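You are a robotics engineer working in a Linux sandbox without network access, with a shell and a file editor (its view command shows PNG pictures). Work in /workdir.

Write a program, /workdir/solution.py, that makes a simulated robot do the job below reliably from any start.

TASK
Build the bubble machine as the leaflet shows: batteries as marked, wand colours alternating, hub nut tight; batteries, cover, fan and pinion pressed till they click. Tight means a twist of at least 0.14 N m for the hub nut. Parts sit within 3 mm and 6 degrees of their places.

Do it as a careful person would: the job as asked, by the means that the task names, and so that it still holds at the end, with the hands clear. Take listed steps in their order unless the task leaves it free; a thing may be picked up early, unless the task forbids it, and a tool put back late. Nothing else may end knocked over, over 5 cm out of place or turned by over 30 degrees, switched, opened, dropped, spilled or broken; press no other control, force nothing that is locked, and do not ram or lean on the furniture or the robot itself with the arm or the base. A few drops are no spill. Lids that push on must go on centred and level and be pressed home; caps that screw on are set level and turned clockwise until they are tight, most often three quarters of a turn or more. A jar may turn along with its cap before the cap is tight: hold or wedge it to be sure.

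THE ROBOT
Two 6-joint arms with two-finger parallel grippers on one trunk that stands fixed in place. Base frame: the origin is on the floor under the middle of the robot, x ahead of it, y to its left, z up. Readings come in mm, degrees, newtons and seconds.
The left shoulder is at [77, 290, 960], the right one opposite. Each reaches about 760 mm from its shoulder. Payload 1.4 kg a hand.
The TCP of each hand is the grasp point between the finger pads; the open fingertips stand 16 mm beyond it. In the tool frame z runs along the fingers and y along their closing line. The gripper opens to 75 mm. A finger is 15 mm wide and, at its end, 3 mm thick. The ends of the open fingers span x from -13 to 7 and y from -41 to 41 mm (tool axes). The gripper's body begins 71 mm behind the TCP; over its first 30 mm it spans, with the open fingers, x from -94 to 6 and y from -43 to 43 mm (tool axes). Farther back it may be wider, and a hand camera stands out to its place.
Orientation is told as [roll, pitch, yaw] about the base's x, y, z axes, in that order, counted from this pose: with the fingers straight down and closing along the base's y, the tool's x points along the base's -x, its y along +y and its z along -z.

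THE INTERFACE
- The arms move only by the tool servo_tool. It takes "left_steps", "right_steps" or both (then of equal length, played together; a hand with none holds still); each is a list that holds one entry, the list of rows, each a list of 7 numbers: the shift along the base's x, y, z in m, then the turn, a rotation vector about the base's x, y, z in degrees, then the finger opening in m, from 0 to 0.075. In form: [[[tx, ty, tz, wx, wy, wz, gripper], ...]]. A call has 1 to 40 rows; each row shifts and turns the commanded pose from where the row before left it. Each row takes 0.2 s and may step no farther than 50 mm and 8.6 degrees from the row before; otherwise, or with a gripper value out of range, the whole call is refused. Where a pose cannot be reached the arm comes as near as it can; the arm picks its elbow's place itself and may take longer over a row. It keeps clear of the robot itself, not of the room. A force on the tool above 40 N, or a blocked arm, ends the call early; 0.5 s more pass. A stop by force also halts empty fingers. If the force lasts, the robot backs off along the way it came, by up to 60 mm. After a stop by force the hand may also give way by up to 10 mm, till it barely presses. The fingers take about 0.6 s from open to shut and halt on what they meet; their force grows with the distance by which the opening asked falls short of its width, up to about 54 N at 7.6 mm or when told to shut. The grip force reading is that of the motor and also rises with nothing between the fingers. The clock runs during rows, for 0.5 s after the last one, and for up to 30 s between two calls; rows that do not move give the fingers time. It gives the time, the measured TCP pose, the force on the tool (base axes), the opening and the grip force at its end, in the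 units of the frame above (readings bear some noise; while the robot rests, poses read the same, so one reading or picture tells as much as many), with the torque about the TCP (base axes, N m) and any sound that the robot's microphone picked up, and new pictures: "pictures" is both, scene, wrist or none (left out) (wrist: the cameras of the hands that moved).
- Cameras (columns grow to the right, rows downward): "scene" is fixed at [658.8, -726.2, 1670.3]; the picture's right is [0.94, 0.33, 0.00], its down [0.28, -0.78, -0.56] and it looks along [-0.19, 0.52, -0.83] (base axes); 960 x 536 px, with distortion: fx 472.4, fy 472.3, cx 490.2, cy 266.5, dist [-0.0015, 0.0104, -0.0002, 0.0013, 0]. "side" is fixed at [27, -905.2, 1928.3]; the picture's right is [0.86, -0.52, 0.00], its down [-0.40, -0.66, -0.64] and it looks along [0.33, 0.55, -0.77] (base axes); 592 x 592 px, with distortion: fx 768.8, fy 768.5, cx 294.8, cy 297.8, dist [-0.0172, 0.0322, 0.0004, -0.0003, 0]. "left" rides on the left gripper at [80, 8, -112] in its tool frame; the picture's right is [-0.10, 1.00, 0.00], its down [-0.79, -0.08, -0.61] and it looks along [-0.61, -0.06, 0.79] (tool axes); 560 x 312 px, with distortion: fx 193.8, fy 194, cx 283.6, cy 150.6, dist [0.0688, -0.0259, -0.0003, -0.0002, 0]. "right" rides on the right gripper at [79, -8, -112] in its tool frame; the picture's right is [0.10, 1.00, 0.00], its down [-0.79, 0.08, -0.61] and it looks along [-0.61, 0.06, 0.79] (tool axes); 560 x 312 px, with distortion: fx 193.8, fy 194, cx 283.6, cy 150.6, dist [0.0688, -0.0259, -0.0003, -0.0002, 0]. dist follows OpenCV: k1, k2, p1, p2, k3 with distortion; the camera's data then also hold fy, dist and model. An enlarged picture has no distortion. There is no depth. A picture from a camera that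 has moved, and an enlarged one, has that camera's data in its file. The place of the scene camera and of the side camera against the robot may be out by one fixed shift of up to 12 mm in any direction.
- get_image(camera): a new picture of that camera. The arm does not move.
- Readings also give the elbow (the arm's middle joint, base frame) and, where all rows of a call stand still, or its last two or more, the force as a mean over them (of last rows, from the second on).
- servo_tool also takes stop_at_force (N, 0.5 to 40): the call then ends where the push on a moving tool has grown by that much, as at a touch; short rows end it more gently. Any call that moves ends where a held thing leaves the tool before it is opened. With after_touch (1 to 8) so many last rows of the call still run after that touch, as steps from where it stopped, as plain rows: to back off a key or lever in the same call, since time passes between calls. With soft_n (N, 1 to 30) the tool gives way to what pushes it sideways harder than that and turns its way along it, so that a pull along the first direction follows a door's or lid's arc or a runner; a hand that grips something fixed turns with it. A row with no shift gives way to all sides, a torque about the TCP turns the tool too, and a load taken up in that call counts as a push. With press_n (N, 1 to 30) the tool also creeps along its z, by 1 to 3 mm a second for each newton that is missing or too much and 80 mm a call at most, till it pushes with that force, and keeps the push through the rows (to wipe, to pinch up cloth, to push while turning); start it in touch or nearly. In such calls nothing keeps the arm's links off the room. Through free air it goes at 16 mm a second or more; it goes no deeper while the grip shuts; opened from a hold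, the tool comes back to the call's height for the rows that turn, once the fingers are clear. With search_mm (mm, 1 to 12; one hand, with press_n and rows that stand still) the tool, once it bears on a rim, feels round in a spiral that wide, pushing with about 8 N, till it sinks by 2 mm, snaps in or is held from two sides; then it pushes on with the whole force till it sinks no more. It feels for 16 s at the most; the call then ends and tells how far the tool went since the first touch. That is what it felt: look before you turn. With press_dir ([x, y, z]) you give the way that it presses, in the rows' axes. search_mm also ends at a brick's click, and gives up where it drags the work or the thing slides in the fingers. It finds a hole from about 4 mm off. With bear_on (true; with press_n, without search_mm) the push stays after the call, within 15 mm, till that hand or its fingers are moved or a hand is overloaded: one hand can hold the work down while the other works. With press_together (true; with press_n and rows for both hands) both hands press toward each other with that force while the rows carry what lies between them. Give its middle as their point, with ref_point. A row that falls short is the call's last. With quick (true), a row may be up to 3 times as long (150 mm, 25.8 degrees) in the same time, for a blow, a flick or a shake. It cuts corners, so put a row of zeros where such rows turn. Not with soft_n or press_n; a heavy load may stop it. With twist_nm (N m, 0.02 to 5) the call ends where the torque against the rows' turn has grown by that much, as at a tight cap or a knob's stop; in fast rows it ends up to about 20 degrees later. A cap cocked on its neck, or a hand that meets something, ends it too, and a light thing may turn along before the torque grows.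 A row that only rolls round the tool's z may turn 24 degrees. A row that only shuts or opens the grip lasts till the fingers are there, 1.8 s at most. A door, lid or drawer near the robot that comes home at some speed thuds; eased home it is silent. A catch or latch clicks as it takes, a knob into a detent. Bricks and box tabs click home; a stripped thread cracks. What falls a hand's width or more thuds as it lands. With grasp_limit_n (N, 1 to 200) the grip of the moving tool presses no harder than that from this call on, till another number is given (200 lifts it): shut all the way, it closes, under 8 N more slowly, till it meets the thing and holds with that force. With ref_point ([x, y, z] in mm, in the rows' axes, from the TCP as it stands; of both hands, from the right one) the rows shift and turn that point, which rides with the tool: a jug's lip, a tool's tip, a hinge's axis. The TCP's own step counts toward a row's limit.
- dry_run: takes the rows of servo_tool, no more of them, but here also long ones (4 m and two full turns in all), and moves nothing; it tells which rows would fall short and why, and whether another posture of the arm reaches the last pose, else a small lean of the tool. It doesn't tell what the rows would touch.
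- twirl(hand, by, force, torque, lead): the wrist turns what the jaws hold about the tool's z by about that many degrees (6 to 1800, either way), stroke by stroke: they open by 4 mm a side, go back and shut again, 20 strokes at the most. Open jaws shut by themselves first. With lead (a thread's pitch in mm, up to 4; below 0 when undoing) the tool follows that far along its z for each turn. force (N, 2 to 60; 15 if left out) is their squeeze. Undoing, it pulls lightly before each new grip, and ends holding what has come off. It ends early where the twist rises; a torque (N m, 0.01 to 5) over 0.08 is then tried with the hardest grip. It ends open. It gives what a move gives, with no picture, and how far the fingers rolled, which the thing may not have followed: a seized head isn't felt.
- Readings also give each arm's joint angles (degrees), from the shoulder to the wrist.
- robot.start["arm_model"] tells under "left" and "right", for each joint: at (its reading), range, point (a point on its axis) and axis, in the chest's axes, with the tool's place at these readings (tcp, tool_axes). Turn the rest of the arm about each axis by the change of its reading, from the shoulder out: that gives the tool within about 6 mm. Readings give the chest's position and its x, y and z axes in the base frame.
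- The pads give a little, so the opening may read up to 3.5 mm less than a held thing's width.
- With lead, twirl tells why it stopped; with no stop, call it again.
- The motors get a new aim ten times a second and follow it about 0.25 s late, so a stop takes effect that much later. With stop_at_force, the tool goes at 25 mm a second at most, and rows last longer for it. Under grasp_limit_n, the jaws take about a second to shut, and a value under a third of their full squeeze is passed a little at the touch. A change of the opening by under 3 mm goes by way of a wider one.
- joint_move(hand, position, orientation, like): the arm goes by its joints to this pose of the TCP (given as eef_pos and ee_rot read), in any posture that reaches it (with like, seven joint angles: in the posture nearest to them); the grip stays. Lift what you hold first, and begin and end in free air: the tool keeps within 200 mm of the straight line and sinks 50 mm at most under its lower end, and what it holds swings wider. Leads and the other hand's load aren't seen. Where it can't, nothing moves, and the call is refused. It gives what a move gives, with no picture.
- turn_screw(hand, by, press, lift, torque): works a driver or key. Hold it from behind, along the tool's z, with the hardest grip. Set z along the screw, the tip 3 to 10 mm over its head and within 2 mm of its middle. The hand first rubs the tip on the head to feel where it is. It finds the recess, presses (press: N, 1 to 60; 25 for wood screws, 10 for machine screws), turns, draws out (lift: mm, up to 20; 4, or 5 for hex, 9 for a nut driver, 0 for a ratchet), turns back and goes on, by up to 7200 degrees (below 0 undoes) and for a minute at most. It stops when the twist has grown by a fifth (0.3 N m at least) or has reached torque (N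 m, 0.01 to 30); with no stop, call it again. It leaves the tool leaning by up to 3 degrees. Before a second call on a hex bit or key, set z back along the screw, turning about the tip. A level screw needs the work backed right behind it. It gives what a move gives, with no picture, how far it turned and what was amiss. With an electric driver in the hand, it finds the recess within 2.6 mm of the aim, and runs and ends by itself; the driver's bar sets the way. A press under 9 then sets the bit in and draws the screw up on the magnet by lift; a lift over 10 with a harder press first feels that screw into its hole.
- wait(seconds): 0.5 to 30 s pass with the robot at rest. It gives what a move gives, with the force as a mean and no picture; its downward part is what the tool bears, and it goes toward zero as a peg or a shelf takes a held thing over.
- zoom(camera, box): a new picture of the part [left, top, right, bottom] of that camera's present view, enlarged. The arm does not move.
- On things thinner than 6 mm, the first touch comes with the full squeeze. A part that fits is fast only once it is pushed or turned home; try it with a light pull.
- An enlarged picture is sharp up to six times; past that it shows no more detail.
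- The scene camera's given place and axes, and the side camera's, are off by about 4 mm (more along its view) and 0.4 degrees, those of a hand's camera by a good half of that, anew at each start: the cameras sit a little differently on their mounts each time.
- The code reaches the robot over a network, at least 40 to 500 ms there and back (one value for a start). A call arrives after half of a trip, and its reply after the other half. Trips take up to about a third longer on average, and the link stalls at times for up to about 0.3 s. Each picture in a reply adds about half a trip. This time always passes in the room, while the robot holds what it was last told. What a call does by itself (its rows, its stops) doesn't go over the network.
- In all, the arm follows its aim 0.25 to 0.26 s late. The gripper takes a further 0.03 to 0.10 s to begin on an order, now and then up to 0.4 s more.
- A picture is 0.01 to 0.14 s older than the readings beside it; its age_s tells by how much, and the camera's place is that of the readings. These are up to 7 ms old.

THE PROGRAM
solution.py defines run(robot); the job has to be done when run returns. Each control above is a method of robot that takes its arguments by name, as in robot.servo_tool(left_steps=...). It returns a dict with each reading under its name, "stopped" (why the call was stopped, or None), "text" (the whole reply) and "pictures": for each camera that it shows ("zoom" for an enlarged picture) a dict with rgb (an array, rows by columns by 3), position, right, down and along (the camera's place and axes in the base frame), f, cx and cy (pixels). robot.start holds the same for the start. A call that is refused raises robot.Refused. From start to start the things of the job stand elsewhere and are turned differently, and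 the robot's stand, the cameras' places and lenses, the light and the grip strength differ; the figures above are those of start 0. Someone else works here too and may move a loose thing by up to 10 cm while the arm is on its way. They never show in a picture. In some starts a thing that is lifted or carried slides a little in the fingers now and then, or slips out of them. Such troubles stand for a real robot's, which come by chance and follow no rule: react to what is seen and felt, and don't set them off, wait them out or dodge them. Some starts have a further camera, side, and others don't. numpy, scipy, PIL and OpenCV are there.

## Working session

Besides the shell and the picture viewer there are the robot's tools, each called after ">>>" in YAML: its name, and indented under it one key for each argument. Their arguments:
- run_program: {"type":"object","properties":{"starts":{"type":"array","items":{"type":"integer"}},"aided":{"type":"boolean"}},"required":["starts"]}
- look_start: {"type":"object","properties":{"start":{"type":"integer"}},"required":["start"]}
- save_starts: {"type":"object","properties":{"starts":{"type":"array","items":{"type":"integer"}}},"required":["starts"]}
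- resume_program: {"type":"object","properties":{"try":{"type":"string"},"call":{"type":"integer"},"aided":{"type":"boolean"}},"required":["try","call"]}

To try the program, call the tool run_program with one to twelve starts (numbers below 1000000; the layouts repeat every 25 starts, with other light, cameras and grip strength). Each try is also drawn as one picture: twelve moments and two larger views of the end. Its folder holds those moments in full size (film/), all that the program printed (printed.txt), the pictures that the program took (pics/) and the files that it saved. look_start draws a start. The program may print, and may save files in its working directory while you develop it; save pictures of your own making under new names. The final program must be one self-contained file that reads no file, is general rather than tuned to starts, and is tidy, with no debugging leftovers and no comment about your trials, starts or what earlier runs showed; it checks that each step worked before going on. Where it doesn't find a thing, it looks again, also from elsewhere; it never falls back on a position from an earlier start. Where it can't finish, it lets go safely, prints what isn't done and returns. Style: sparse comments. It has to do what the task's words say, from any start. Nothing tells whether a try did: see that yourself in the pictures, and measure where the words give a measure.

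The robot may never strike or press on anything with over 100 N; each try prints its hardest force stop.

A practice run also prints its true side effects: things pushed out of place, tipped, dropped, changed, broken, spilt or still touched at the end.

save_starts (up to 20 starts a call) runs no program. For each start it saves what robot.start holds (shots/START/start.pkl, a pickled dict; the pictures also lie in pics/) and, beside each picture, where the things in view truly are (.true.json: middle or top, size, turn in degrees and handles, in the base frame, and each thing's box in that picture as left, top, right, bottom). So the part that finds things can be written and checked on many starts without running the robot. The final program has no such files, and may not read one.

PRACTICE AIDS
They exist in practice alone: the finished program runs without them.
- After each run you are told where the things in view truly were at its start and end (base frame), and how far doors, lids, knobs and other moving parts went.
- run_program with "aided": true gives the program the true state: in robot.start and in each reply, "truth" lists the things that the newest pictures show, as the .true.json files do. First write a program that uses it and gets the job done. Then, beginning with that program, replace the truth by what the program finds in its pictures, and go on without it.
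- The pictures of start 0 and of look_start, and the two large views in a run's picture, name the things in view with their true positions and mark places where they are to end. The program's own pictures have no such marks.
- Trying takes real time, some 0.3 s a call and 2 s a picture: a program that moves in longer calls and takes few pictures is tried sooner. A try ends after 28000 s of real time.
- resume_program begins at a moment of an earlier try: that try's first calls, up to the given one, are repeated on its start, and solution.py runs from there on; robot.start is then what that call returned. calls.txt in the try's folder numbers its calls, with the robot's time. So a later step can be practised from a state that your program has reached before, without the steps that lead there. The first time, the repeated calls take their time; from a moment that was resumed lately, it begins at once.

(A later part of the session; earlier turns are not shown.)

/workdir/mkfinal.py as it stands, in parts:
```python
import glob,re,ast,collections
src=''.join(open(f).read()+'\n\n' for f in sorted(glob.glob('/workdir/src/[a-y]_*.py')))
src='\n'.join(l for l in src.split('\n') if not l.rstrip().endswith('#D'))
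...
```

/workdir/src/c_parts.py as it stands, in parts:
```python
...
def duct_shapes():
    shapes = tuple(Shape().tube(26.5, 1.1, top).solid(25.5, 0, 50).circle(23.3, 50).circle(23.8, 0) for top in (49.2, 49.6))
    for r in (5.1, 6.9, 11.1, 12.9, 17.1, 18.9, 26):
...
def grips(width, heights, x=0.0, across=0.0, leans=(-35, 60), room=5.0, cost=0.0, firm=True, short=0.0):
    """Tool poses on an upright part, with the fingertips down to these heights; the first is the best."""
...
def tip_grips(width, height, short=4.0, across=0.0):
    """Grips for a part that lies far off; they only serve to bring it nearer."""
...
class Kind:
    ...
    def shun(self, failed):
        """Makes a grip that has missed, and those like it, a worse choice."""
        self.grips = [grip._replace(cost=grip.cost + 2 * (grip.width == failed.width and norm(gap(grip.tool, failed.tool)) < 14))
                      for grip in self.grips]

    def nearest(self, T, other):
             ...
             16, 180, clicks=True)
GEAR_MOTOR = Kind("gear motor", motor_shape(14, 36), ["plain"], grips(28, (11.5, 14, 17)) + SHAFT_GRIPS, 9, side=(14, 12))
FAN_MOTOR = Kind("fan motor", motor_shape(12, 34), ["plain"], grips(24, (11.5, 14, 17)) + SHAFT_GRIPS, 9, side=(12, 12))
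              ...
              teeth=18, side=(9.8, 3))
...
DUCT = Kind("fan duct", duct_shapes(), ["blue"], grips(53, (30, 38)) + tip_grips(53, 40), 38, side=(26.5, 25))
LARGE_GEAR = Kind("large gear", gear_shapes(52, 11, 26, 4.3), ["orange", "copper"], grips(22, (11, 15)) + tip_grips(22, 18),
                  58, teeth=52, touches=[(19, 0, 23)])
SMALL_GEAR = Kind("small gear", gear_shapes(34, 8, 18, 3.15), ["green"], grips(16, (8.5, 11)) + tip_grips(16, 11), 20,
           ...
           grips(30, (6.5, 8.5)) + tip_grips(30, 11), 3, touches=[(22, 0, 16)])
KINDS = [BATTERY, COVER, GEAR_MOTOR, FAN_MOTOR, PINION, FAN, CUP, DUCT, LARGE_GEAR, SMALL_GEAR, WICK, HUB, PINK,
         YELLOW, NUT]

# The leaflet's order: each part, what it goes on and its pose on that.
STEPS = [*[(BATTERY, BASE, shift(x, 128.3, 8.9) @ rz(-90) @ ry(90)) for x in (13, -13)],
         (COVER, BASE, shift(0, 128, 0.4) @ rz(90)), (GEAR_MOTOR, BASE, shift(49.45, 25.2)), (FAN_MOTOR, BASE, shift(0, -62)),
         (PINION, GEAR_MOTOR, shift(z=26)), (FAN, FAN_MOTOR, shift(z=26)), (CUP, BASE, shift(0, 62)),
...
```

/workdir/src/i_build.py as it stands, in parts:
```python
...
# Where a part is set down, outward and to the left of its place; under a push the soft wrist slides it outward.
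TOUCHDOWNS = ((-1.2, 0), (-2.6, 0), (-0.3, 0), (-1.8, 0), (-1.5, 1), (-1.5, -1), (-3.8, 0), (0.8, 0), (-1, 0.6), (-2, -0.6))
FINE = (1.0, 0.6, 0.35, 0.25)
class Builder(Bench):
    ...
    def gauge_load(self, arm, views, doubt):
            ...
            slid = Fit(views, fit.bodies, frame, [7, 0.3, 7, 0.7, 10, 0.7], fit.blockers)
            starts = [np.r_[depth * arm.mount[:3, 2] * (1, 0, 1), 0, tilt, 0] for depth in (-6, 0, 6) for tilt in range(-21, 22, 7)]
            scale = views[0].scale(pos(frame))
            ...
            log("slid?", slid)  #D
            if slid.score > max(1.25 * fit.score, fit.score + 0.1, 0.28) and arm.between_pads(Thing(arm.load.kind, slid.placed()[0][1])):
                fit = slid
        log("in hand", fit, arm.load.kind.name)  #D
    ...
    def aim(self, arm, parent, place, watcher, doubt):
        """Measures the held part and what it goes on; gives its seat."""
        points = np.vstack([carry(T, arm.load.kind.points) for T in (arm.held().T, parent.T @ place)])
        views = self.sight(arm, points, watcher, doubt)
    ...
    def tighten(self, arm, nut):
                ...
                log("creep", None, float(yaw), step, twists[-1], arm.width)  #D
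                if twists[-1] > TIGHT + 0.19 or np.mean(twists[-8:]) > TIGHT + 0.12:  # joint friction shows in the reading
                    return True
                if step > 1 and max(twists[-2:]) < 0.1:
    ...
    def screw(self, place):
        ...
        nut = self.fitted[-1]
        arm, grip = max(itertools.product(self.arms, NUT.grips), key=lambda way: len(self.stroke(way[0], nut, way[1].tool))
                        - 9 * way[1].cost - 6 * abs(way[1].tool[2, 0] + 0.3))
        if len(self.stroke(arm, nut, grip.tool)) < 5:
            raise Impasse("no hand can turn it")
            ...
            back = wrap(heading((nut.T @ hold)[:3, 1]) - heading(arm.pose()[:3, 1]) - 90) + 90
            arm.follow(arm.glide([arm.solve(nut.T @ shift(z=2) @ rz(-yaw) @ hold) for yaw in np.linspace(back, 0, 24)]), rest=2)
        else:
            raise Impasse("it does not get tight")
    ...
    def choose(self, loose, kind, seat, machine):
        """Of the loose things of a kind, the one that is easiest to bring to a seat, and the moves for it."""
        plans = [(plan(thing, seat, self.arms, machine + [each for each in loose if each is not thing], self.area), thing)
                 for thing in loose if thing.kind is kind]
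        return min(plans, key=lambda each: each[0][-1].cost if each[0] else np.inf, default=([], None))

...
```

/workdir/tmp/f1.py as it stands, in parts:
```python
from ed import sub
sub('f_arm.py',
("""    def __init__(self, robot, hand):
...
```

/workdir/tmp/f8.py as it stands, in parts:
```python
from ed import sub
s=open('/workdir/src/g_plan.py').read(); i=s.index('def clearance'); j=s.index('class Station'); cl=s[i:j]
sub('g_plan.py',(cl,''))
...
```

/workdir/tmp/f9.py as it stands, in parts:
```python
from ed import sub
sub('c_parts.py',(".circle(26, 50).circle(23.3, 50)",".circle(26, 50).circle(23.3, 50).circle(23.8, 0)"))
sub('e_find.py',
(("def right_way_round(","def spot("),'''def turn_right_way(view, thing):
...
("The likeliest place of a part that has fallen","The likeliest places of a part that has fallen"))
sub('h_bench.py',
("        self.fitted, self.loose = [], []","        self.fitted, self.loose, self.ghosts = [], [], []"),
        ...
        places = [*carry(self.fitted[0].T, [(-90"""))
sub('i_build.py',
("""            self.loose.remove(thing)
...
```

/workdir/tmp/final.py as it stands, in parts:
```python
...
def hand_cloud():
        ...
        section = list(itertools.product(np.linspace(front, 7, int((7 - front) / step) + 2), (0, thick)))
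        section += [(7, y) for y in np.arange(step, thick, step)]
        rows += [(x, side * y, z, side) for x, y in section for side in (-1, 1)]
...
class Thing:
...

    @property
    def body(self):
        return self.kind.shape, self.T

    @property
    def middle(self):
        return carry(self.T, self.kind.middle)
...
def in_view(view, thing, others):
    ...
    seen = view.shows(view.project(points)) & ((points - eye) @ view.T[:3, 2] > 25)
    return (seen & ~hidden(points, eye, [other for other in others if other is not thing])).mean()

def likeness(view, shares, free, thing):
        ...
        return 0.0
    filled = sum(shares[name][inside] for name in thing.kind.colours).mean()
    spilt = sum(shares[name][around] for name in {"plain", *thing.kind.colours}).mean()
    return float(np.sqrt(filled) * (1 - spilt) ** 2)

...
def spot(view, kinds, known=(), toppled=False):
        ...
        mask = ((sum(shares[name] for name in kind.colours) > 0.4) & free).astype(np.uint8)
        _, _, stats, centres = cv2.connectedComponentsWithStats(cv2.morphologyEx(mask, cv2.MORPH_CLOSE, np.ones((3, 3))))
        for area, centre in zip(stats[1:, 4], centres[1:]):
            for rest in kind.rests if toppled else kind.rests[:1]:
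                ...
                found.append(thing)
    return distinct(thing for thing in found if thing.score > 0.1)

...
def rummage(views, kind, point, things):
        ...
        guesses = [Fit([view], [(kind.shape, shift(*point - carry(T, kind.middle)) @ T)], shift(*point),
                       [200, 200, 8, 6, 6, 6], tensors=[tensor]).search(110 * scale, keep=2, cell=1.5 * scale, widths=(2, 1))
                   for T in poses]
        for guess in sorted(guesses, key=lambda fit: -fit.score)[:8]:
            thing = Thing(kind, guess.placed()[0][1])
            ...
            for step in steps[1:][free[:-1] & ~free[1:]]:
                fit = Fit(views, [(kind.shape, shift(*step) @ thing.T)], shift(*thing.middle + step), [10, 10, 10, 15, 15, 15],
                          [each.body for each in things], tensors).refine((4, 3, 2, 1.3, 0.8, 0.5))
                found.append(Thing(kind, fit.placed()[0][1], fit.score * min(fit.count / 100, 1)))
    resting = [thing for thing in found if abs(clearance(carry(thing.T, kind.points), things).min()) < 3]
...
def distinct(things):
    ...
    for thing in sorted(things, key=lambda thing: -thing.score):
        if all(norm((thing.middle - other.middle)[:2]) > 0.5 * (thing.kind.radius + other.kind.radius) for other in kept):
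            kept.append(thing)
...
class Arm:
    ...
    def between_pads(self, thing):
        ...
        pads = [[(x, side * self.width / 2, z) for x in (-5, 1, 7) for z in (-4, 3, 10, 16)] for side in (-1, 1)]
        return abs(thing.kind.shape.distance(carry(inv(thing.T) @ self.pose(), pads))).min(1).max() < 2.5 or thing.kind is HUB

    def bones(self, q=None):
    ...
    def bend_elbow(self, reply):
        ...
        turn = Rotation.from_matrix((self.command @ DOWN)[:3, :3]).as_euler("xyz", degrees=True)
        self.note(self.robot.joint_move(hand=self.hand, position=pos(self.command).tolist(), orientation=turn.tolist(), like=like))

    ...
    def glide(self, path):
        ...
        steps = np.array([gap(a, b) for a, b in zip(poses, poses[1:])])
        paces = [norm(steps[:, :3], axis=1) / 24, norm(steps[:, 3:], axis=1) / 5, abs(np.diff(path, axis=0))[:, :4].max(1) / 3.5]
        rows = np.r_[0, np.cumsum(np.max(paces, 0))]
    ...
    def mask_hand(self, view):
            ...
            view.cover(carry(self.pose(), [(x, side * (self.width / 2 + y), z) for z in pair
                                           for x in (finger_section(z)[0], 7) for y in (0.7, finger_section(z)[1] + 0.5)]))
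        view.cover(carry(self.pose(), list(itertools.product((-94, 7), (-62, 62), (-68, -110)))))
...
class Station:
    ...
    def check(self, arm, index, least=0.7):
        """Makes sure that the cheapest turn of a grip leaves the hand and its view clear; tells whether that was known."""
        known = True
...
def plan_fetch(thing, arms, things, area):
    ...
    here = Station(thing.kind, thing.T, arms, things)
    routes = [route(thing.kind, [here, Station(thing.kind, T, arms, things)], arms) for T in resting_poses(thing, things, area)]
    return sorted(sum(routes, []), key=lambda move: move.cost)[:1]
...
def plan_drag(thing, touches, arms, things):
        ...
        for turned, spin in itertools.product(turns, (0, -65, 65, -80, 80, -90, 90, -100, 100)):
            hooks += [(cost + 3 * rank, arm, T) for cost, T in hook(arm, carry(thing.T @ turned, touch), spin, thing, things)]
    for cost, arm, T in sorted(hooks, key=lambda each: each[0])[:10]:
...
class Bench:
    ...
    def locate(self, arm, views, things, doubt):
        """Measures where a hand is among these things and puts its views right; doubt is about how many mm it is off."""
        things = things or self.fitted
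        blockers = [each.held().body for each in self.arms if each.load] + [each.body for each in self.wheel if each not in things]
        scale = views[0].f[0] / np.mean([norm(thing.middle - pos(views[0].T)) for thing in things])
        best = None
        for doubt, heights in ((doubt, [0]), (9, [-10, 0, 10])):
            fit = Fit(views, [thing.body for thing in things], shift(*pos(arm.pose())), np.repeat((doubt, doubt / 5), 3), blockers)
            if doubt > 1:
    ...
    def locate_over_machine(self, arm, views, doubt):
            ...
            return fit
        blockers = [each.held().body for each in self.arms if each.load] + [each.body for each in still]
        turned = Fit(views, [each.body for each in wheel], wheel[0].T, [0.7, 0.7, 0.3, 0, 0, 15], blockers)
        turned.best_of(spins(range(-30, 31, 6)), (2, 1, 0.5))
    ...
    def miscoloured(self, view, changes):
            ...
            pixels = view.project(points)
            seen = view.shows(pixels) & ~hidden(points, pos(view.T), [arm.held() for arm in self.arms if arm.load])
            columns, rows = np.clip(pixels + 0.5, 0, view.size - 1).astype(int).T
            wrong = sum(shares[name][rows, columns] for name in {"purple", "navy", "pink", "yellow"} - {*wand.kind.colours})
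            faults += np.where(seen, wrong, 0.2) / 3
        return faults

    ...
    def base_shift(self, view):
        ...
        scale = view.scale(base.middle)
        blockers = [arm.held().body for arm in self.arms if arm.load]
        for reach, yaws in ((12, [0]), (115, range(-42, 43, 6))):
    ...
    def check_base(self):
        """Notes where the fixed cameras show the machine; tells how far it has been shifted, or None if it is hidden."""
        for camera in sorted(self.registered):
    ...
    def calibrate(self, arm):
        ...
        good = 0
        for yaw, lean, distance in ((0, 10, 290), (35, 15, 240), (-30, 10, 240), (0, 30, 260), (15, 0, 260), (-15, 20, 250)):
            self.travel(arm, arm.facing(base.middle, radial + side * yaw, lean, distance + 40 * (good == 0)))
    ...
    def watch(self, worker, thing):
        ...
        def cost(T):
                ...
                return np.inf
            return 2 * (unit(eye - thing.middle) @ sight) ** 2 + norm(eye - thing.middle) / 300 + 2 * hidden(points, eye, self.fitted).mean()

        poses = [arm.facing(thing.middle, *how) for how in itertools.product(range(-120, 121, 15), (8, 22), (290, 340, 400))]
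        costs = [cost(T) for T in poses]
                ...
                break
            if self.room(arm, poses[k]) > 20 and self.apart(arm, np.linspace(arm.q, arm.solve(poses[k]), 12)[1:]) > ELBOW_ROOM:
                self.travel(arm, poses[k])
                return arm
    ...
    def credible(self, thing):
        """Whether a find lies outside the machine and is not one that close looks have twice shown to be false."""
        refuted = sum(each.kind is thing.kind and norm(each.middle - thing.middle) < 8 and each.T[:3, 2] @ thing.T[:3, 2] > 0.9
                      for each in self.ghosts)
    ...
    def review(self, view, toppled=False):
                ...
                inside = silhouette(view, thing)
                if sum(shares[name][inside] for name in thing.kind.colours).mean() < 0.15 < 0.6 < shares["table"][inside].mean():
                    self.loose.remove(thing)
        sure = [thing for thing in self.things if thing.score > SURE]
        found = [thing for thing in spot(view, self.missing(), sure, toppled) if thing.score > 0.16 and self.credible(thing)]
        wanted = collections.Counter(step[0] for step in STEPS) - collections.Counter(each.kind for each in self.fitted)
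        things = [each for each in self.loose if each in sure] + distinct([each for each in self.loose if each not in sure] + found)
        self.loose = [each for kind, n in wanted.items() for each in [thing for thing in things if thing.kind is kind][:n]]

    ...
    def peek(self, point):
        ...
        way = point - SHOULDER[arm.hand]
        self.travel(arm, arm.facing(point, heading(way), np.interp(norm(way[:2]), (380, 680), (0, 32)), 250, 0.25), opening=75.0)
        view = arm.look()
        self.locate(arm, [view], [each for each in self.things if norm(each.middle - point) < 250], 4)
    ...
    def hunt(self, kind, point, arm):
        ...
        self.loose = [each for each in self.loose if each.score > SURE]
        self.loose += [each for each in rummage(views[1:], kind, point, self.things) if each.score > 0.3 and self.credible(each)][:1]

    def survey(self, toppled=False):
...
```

```bash
cd /workdir/tmp && cp final.py final_before.py && cat > e_3.py <<'E'
from ed import sub
def wrap(f,*items):
    """break the line holding a marker in front of it, indenting to the open bracket"""
    p='/workdir/src/'+f; L=open(p).read().split('\n')
    for key,at in items:
        ks=[k for k,l in enumerate(L) if key in l and len(l)>120]; assert len(ks)==1,(key,ks)
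        l=L[ks[0]]; i=l.index(at); st=[]
        for j,c in enumerate(l[:i]):
            if c in '([{': st.append(j)
            elif c in ')]}' and st: st.pop()
        ind=st[-1]+1 if st else len(l)-len(l.lstrip())
        L[ks[0]:ks[0]+1]=[l[:i].rstrip(),' '*ind+l[i:]]
    open(p,'w').write('\n'.join(L))
wrap('c_parts.py',('shapes = tuple(Shape()','for top'),('GEAR_MOTOR = Kind','side='),('(COVER, BASE, shift','(GEAR_MOTOR, BASE'))
sub('c_parts.py',
('''        self.grips = [grip._replace(cost=grip.cost + 2 * (grip.width == failed.width and norm(gap(grip.tool, failed.tool)) < 14))
                      for grip in self.grips]
''','''        for k, grip in enumerate(self.grips):
            if grip.width == failed.width and norm(gap(grip.tool, failed.tool)) < 14:
                self.grips[k] = grip._replace(cost=grip.cost + 2)
'''),
('''["orange", "copper"], grips(22, (11, 15)) + tip_grips(22, 18),
                  58, teeth''','''["orange", "copper"],
                  grips(22, (11, 15)) + tip_grips(22, 18), 58, teeth'''),
('''KINDS = [BATTERY, COVER, GEAR_MOTOR, FAN_MOTOR, PINION, FAN, CUP, DUCT, LARGE_GEAR, SMALL_GEAR, WICK, HUB, PINK,
         YELLOW, NUT]
''','''KINDS = [BATTERY, COVER, GEAR_MOTOR, FAN_MOTOR, PINION, FAN, CUP, DUCT, LARGE_GEAR, SMALL_GEAR, WICK, HUB, PINK, YELLOW, NUT]  #D
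'''))
wrap('e_find.py',('fit = Fit(views, [(kind.shape, shift(*step)','[10, 10, 10'),('if all(norm((thing.middle','for other in'))
sub('e_find.py',
('''[10, 10, 10, 15, 15, 15],
                          [each.body for each in things], tensors).refine((4, 3, 2, 1.3, 0.8, 0.5))
''','''[10, 10, 10, 15, 15, 15], [each.body for each in things], tensors)
                fit.refine((4, 3, 2, 1.3, 0.8, 0.5))
'''),
('''        _, _, stats, centres = cv2.connectedComponentsWithStats(cv2.morphologyEx(mask, cv2.MORPH_CLOSE, np.ones((3, 3))))
''','''        mask = cv2.morphologyEx(mask, cv2.MORPH_CLOSE, np.ones((3, 3)))
        _, _, stats, centres = cv2.connectedComponentsWithStats(mask)
'''),
('''tensors=[tensor]).search(110 * scale, keep=2, cell=1.5 * scale, widths=(2, 1))
                   for T in poses]
''','''tensors=[tensor]) for T in poses]
        for guess in guesses:
            guess.search(110 * scale, keep=2, cell=1.5 * scale, widths=(2, 1))
'''))
wrap('f_arm.py',('self.robot.joint_move','orientation='),('paces = [','abs(np.diff'),('for x in (finger_section(z)[0], 7)','for y in'))
sub('f_arm.py',
('''        return abs(thing.kind.shape.distance(carry(inv(thing.T) @ self.pose(), pads))).min(1).max() < 2.5 or thing.kind is HUB
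''','''        gaps = abs(thing.kind.shape.distance(carry(inv(thing.T) @ self.pose(), pads)))
        return gaps.min(1).max() < 2.5 or thing.kind is HUB
'''))
wrap('g_plan.py',('routes = [route','for T in'),('hooks += [','for cost, T'))
sub('g_plan.py',('Makes sure that the cheapest turn of a grip leaves the hand and its view clear; tells whether that was known.',
 'Makes sure that a grip\'s cheapest turn leaves the hand and its view clear; tells whether that was known.'))
wrap('h_bench.py',('fit = Fit(views, [thing.body for thing in things]','np.repeat'),('for yaw, lean, distance in','(0, 30, 260)'),
 ('poses = [arm.facing','for how'),('refuted = sum','and each.T[:3, 2]'),('found = [thing for thing in spot','if thing.score'),
 ('self.loose = [each for kind, n','for each in [thing'))
sub('h_bench.py',
('Measures where a hand is among these things and puts its views right; doubt is about how many mm it is off.',
 'Measures where a hand is among these things and puts its views right; doubt is how many mm it may be off.'),
('''        blockers = [each.held().body for each in self.arms if each.load] + [each.body for each in self.wheel if each not in things]
''','''        blockers = [each.body for each in self.carried + self.wheel if each not in things]
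'''),
('''        blockers = [each.held().body for each in self.arms if each.load] + [each.body for each in still]
''','''        blockers = [each.body for each in self.carried + still]
'''),
('[arm.held() for arm in self.arms if arm.load])','self.carried)'),
('blockers = [arm.held().body for arm in self.arms if arm.load]','blockers = [each.body for each in self.carried]'),
('''    @property
    def wheel(self):''','''    @property
    def carried(self):
        return [arm.held() for arm in self.arms if arm.load]

    @property
    def wheel(self):'''),
('''            wrong = sum(shares[name][rows, columns] for name in {"purple", "navy", "pink", "yellow"} - {*wand.kind.colours})
            faults += np.where(seen, wrong, 0.2) / 3
''','''            wrong = {"purple", "navy", "pink", "yellow"} - {*wand.kind.colours}
            faults += np.where(seen, sum(shares[name][rows, columns] for name in wrong), 0.2) / 3
'''),
('Notes where the fixed cameras show the machine; tells how far it has been shifted, or None if it is hidden.',
 'Notes where the fixed cameras show the machine; tells how far it has shifted, or None if it is hidden.'),
('''            return 2 * (unit(eye - thing.middle) @ sight) ** 2 + norm(eye - thing.middle) / 300 + 2 * hidden(points, eye, self.fitted).mean()
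''','''            away = eye - thing.middle
            return 2 * (unit(away) @ sight) ** 2 + norm(away) / 300 + 2 * hidden(points, eye, self.fitted).mean()
'''),
('''            if self.room(arm, poses[k]) > 20 and self.apart(arm, np.linspace(arm.q, arm.solve(poses[k]), 12)[1:]) > ELBOW_ROOM:
''','''            path = np.linspace(arm.q, arm.solve(poses[k]), 12)[1:]
            if self.room(arm, poses[k]) > 20 and self.apart(arm, path) > ELBOW_ROOM:
'''),
('''                if sum(shares[name][inside] for name in thing.kind.colours).mean() < 0.15 < 0.6 < shares["table"][inside].mean():
''','''                filled = sum(shares[name][inside] for name in thing.kind.colours).mean()
                if filled < 0.15 and shares["table"][inside].mean() > 0.6:
'''),
('''        things = [each for each in self.loose if each in sure] + distinct([each for each in self.loose if each not in sure] + found)
''','''        doubtful = [each for each in self.loose if each not in sure]
        things = [each for each in self.loose if each in sure] + distinct(doubtful + found)
'''),
('''        self.travel(arm, arm.facing(point, heading(way), np.interp(norm(way[:2]), (380, 680), (0, 32)), 250, 0.25), opening=75.0)
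''','''        lean = np.interp(norm(way[:2]), (380, 680), (0, 32))
        self.travel(arm, arm.facing(point, heading(way), lean, 250, 0.25), opening=75.0)
'''),
('''        self.loose += [each for each in rummage(views[1:], kind, point, self.things) if each.score > 0.3 and self.credible(each)][:1]
''','''        found = rummage(views[1:], kind, point, self.things)
        self.loose += [each for each in found if each.score > 0.3 and self.credible(each)][:1]
'''))
wrap('i_build.py',('TOUCHDOWNS = ','(-1.5, -1)'),('starts = [np.r_[depth','for depth'))
sub('i_build.py',
('''            if slid.score > max(1.25 * fit.score, fit.score + 0.1, 0.28) and arm.between_pads(Thing(arm.load.kind, slid.placed()[0][1])):
''','''            better = slid.score > max(1.25 * fit.score, fit.score + 0.1, 0.28)
            if better and arm.between_pads(Thing(arm.load.kind, slid.placed()[0][1])):
'''),
('''                if twists[-1] > TIGHT + 0.19 or np.mean(twists[-8:]) > TIGHT + 0.12:  # joint friction shows in the reading
''','''                # The joints' friction adds to the reading.
                if twists[-1] > TIGHT + 0.19 or np.mean(twists[-8:]) > TIGHT + 0.12:
'''),
('''        arm, grip = max(itertools.product(self.arms, NUT.grips), key=lambda way: len(self.stroke(way[0], nut, way[1].tool))
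                        - 9 * way[1].cost - 6 * abs(way[1].tool[2, 0] + 0.3))
''','''        ways = [(len(self.stroke(arm, nut, grip.tool)) - 9 * grip.cost - 6 * abs(grip.tool[2, 0] + 0.3), arm, grip)
                for arm in self.arms for grip in NUT.grips]
        _, arm, grip = max(ways, key=lambda way: way[0])
'''),
('''            arm.follow(arm.glide([arm.solve(nut.T @ shift(z=2) @ rz(-yaw) @ hold) for yaw in np.linspace(back, 0, 24)]), rest=2)
''','''            path = [arm.solve(nut.T @ shift(z=2) @ rz(-yaw) @ hold) for yaw in np.linspace(back, 0, 24)]
            arm.follow(arm.glide(path), rest=2)
'''),
('''        plans = [(plan(thing, seat, self.arms, machine + [each for each in loose if each is not thing], self.area), thing)
                 for thing in loose if thing.kind is kind]
''','''        plans = []
        for thing in loose:
            if thing.kind is kind:
                others = machine + [each for each in loose if each is not thing]
                plans.append((plan(thing, seat, self.arms, others, self.area), thing))
'''))
E
python e_3.py && cd .. && python mkfinal.py && awk 'length>120' tmp/final.py; python - <<'E'
import ast,difflib
a,b=(ast.unparse(ast.parse(open('/workdir/tmp/'+f).read())).split('\n') for f in('final_before.py','final.py'))
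print(sum(l[0]=='+' for l in difflib.unified_diff(a,b,n=0)),'changed statements')
E
./mk.sh; cd tmp; python p1.py 8; cat > q8.py <<'E'
from p1 import *
for n in range(0,20):
    b=setup(n); nut=Thing(NUT,b.fitted[0].T@shift(z=79.9))
    ways=[(len(b.stroke(a,nut,g.tool))-9*g.cost-6*abs(g.tool[2,0]+.3),a,g) for a in b.arms for g in NUT.grips]
    _,a,g=max(ways,key=lambda w:w[0]); y=b.stroke(a,nut,g.tool); q=a.solve(nut.T@rz(y)@g.tool)
    print(n,nut.middle[:2].round(),a.hand,round(np.degrees(np.arcsin(-g.tool[2,0]))),len(y),q[:,2].min().round(),q[:,3].max().round(),end=' ; ')
E
python q8.py
```

```text
2193 lines; over 130: []
suspicious: []
49 changed statements
8 19s fetch fan motor w4 21; hub:r19; yellow:r21
0 [510. -79.] right 30 39 53.0 69.0 ; 1 [460. -81.] right 15 41 69.0 64.0 ; 2 [510. -80.] right 30 39 53.0 68.0 ; 3 [459. -80.] right 15 41 69.0 64.0 ; 4 [ 460. -231.] right 15 41 89.0 56.0 ; 5 [ 510. -179.] right 15 41 65.0 66.0 ; 6 [610. -79.] right 58 29 55.0 35.0 ; 7 [510. -79.] right 30 39 53.0 69.0 ; 8 [510. -81.] right 30 39 53.0 68.0 ; 9 [ 460. -130.] right 15 41 78.0 60.0 ; 10 [ 460. -180.] right 15 41 85.0 58.0 ; 11 [ 459. -131.] right 15 41 79.0 60.0 ; 12 [510. -79.] right 30 39 53.0 69.0 ; 13 [510. -81.] right 30 39 53.0 68.0 ; 14 [ 459. -131.] right 15 41 78.0 60.0 ; 15 [509. -80.] right 30 39 53.0 68.0 ; 16 [ 461. -179.] right 15 41 84.0 58.0 ; 17 [510. -80.] right 30 39 53.0 69.0 ; 18 [ 510. -130.] right 15 41 57.0 70.0 ; 19 [ 510. -180.] right 15 41 65.0 66.0 ; 
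```

```bash
cd /workdir && cp -r src tmp/src_bak7 && python - <<'E'
import sys; sys.path.insert(0,'/workdir/tmp')
import os; os.chdir('/workdir/tmp')
from dev import *
for n in ('025_start56','025_start6'):
    R=Run(n); out=[]
    for k,name,a,r in R.L['calls']:
        if name=='servo_tool' and a.get('grasp_limit_n')==40:
            T=readpose(r,'right'); out.append((round(np.degrees(np.arccos(-T[2,2]))),round(r['right_joint angles'][3])))
    print(n,len(out),out[:4])
E
```

```text
025_start56 21 [(58, 50), (58, 50), (58, 52), (59, 51)]
025_start6 19 [(58, 52), (58, 52), (58, 51), (58, 53)]
```

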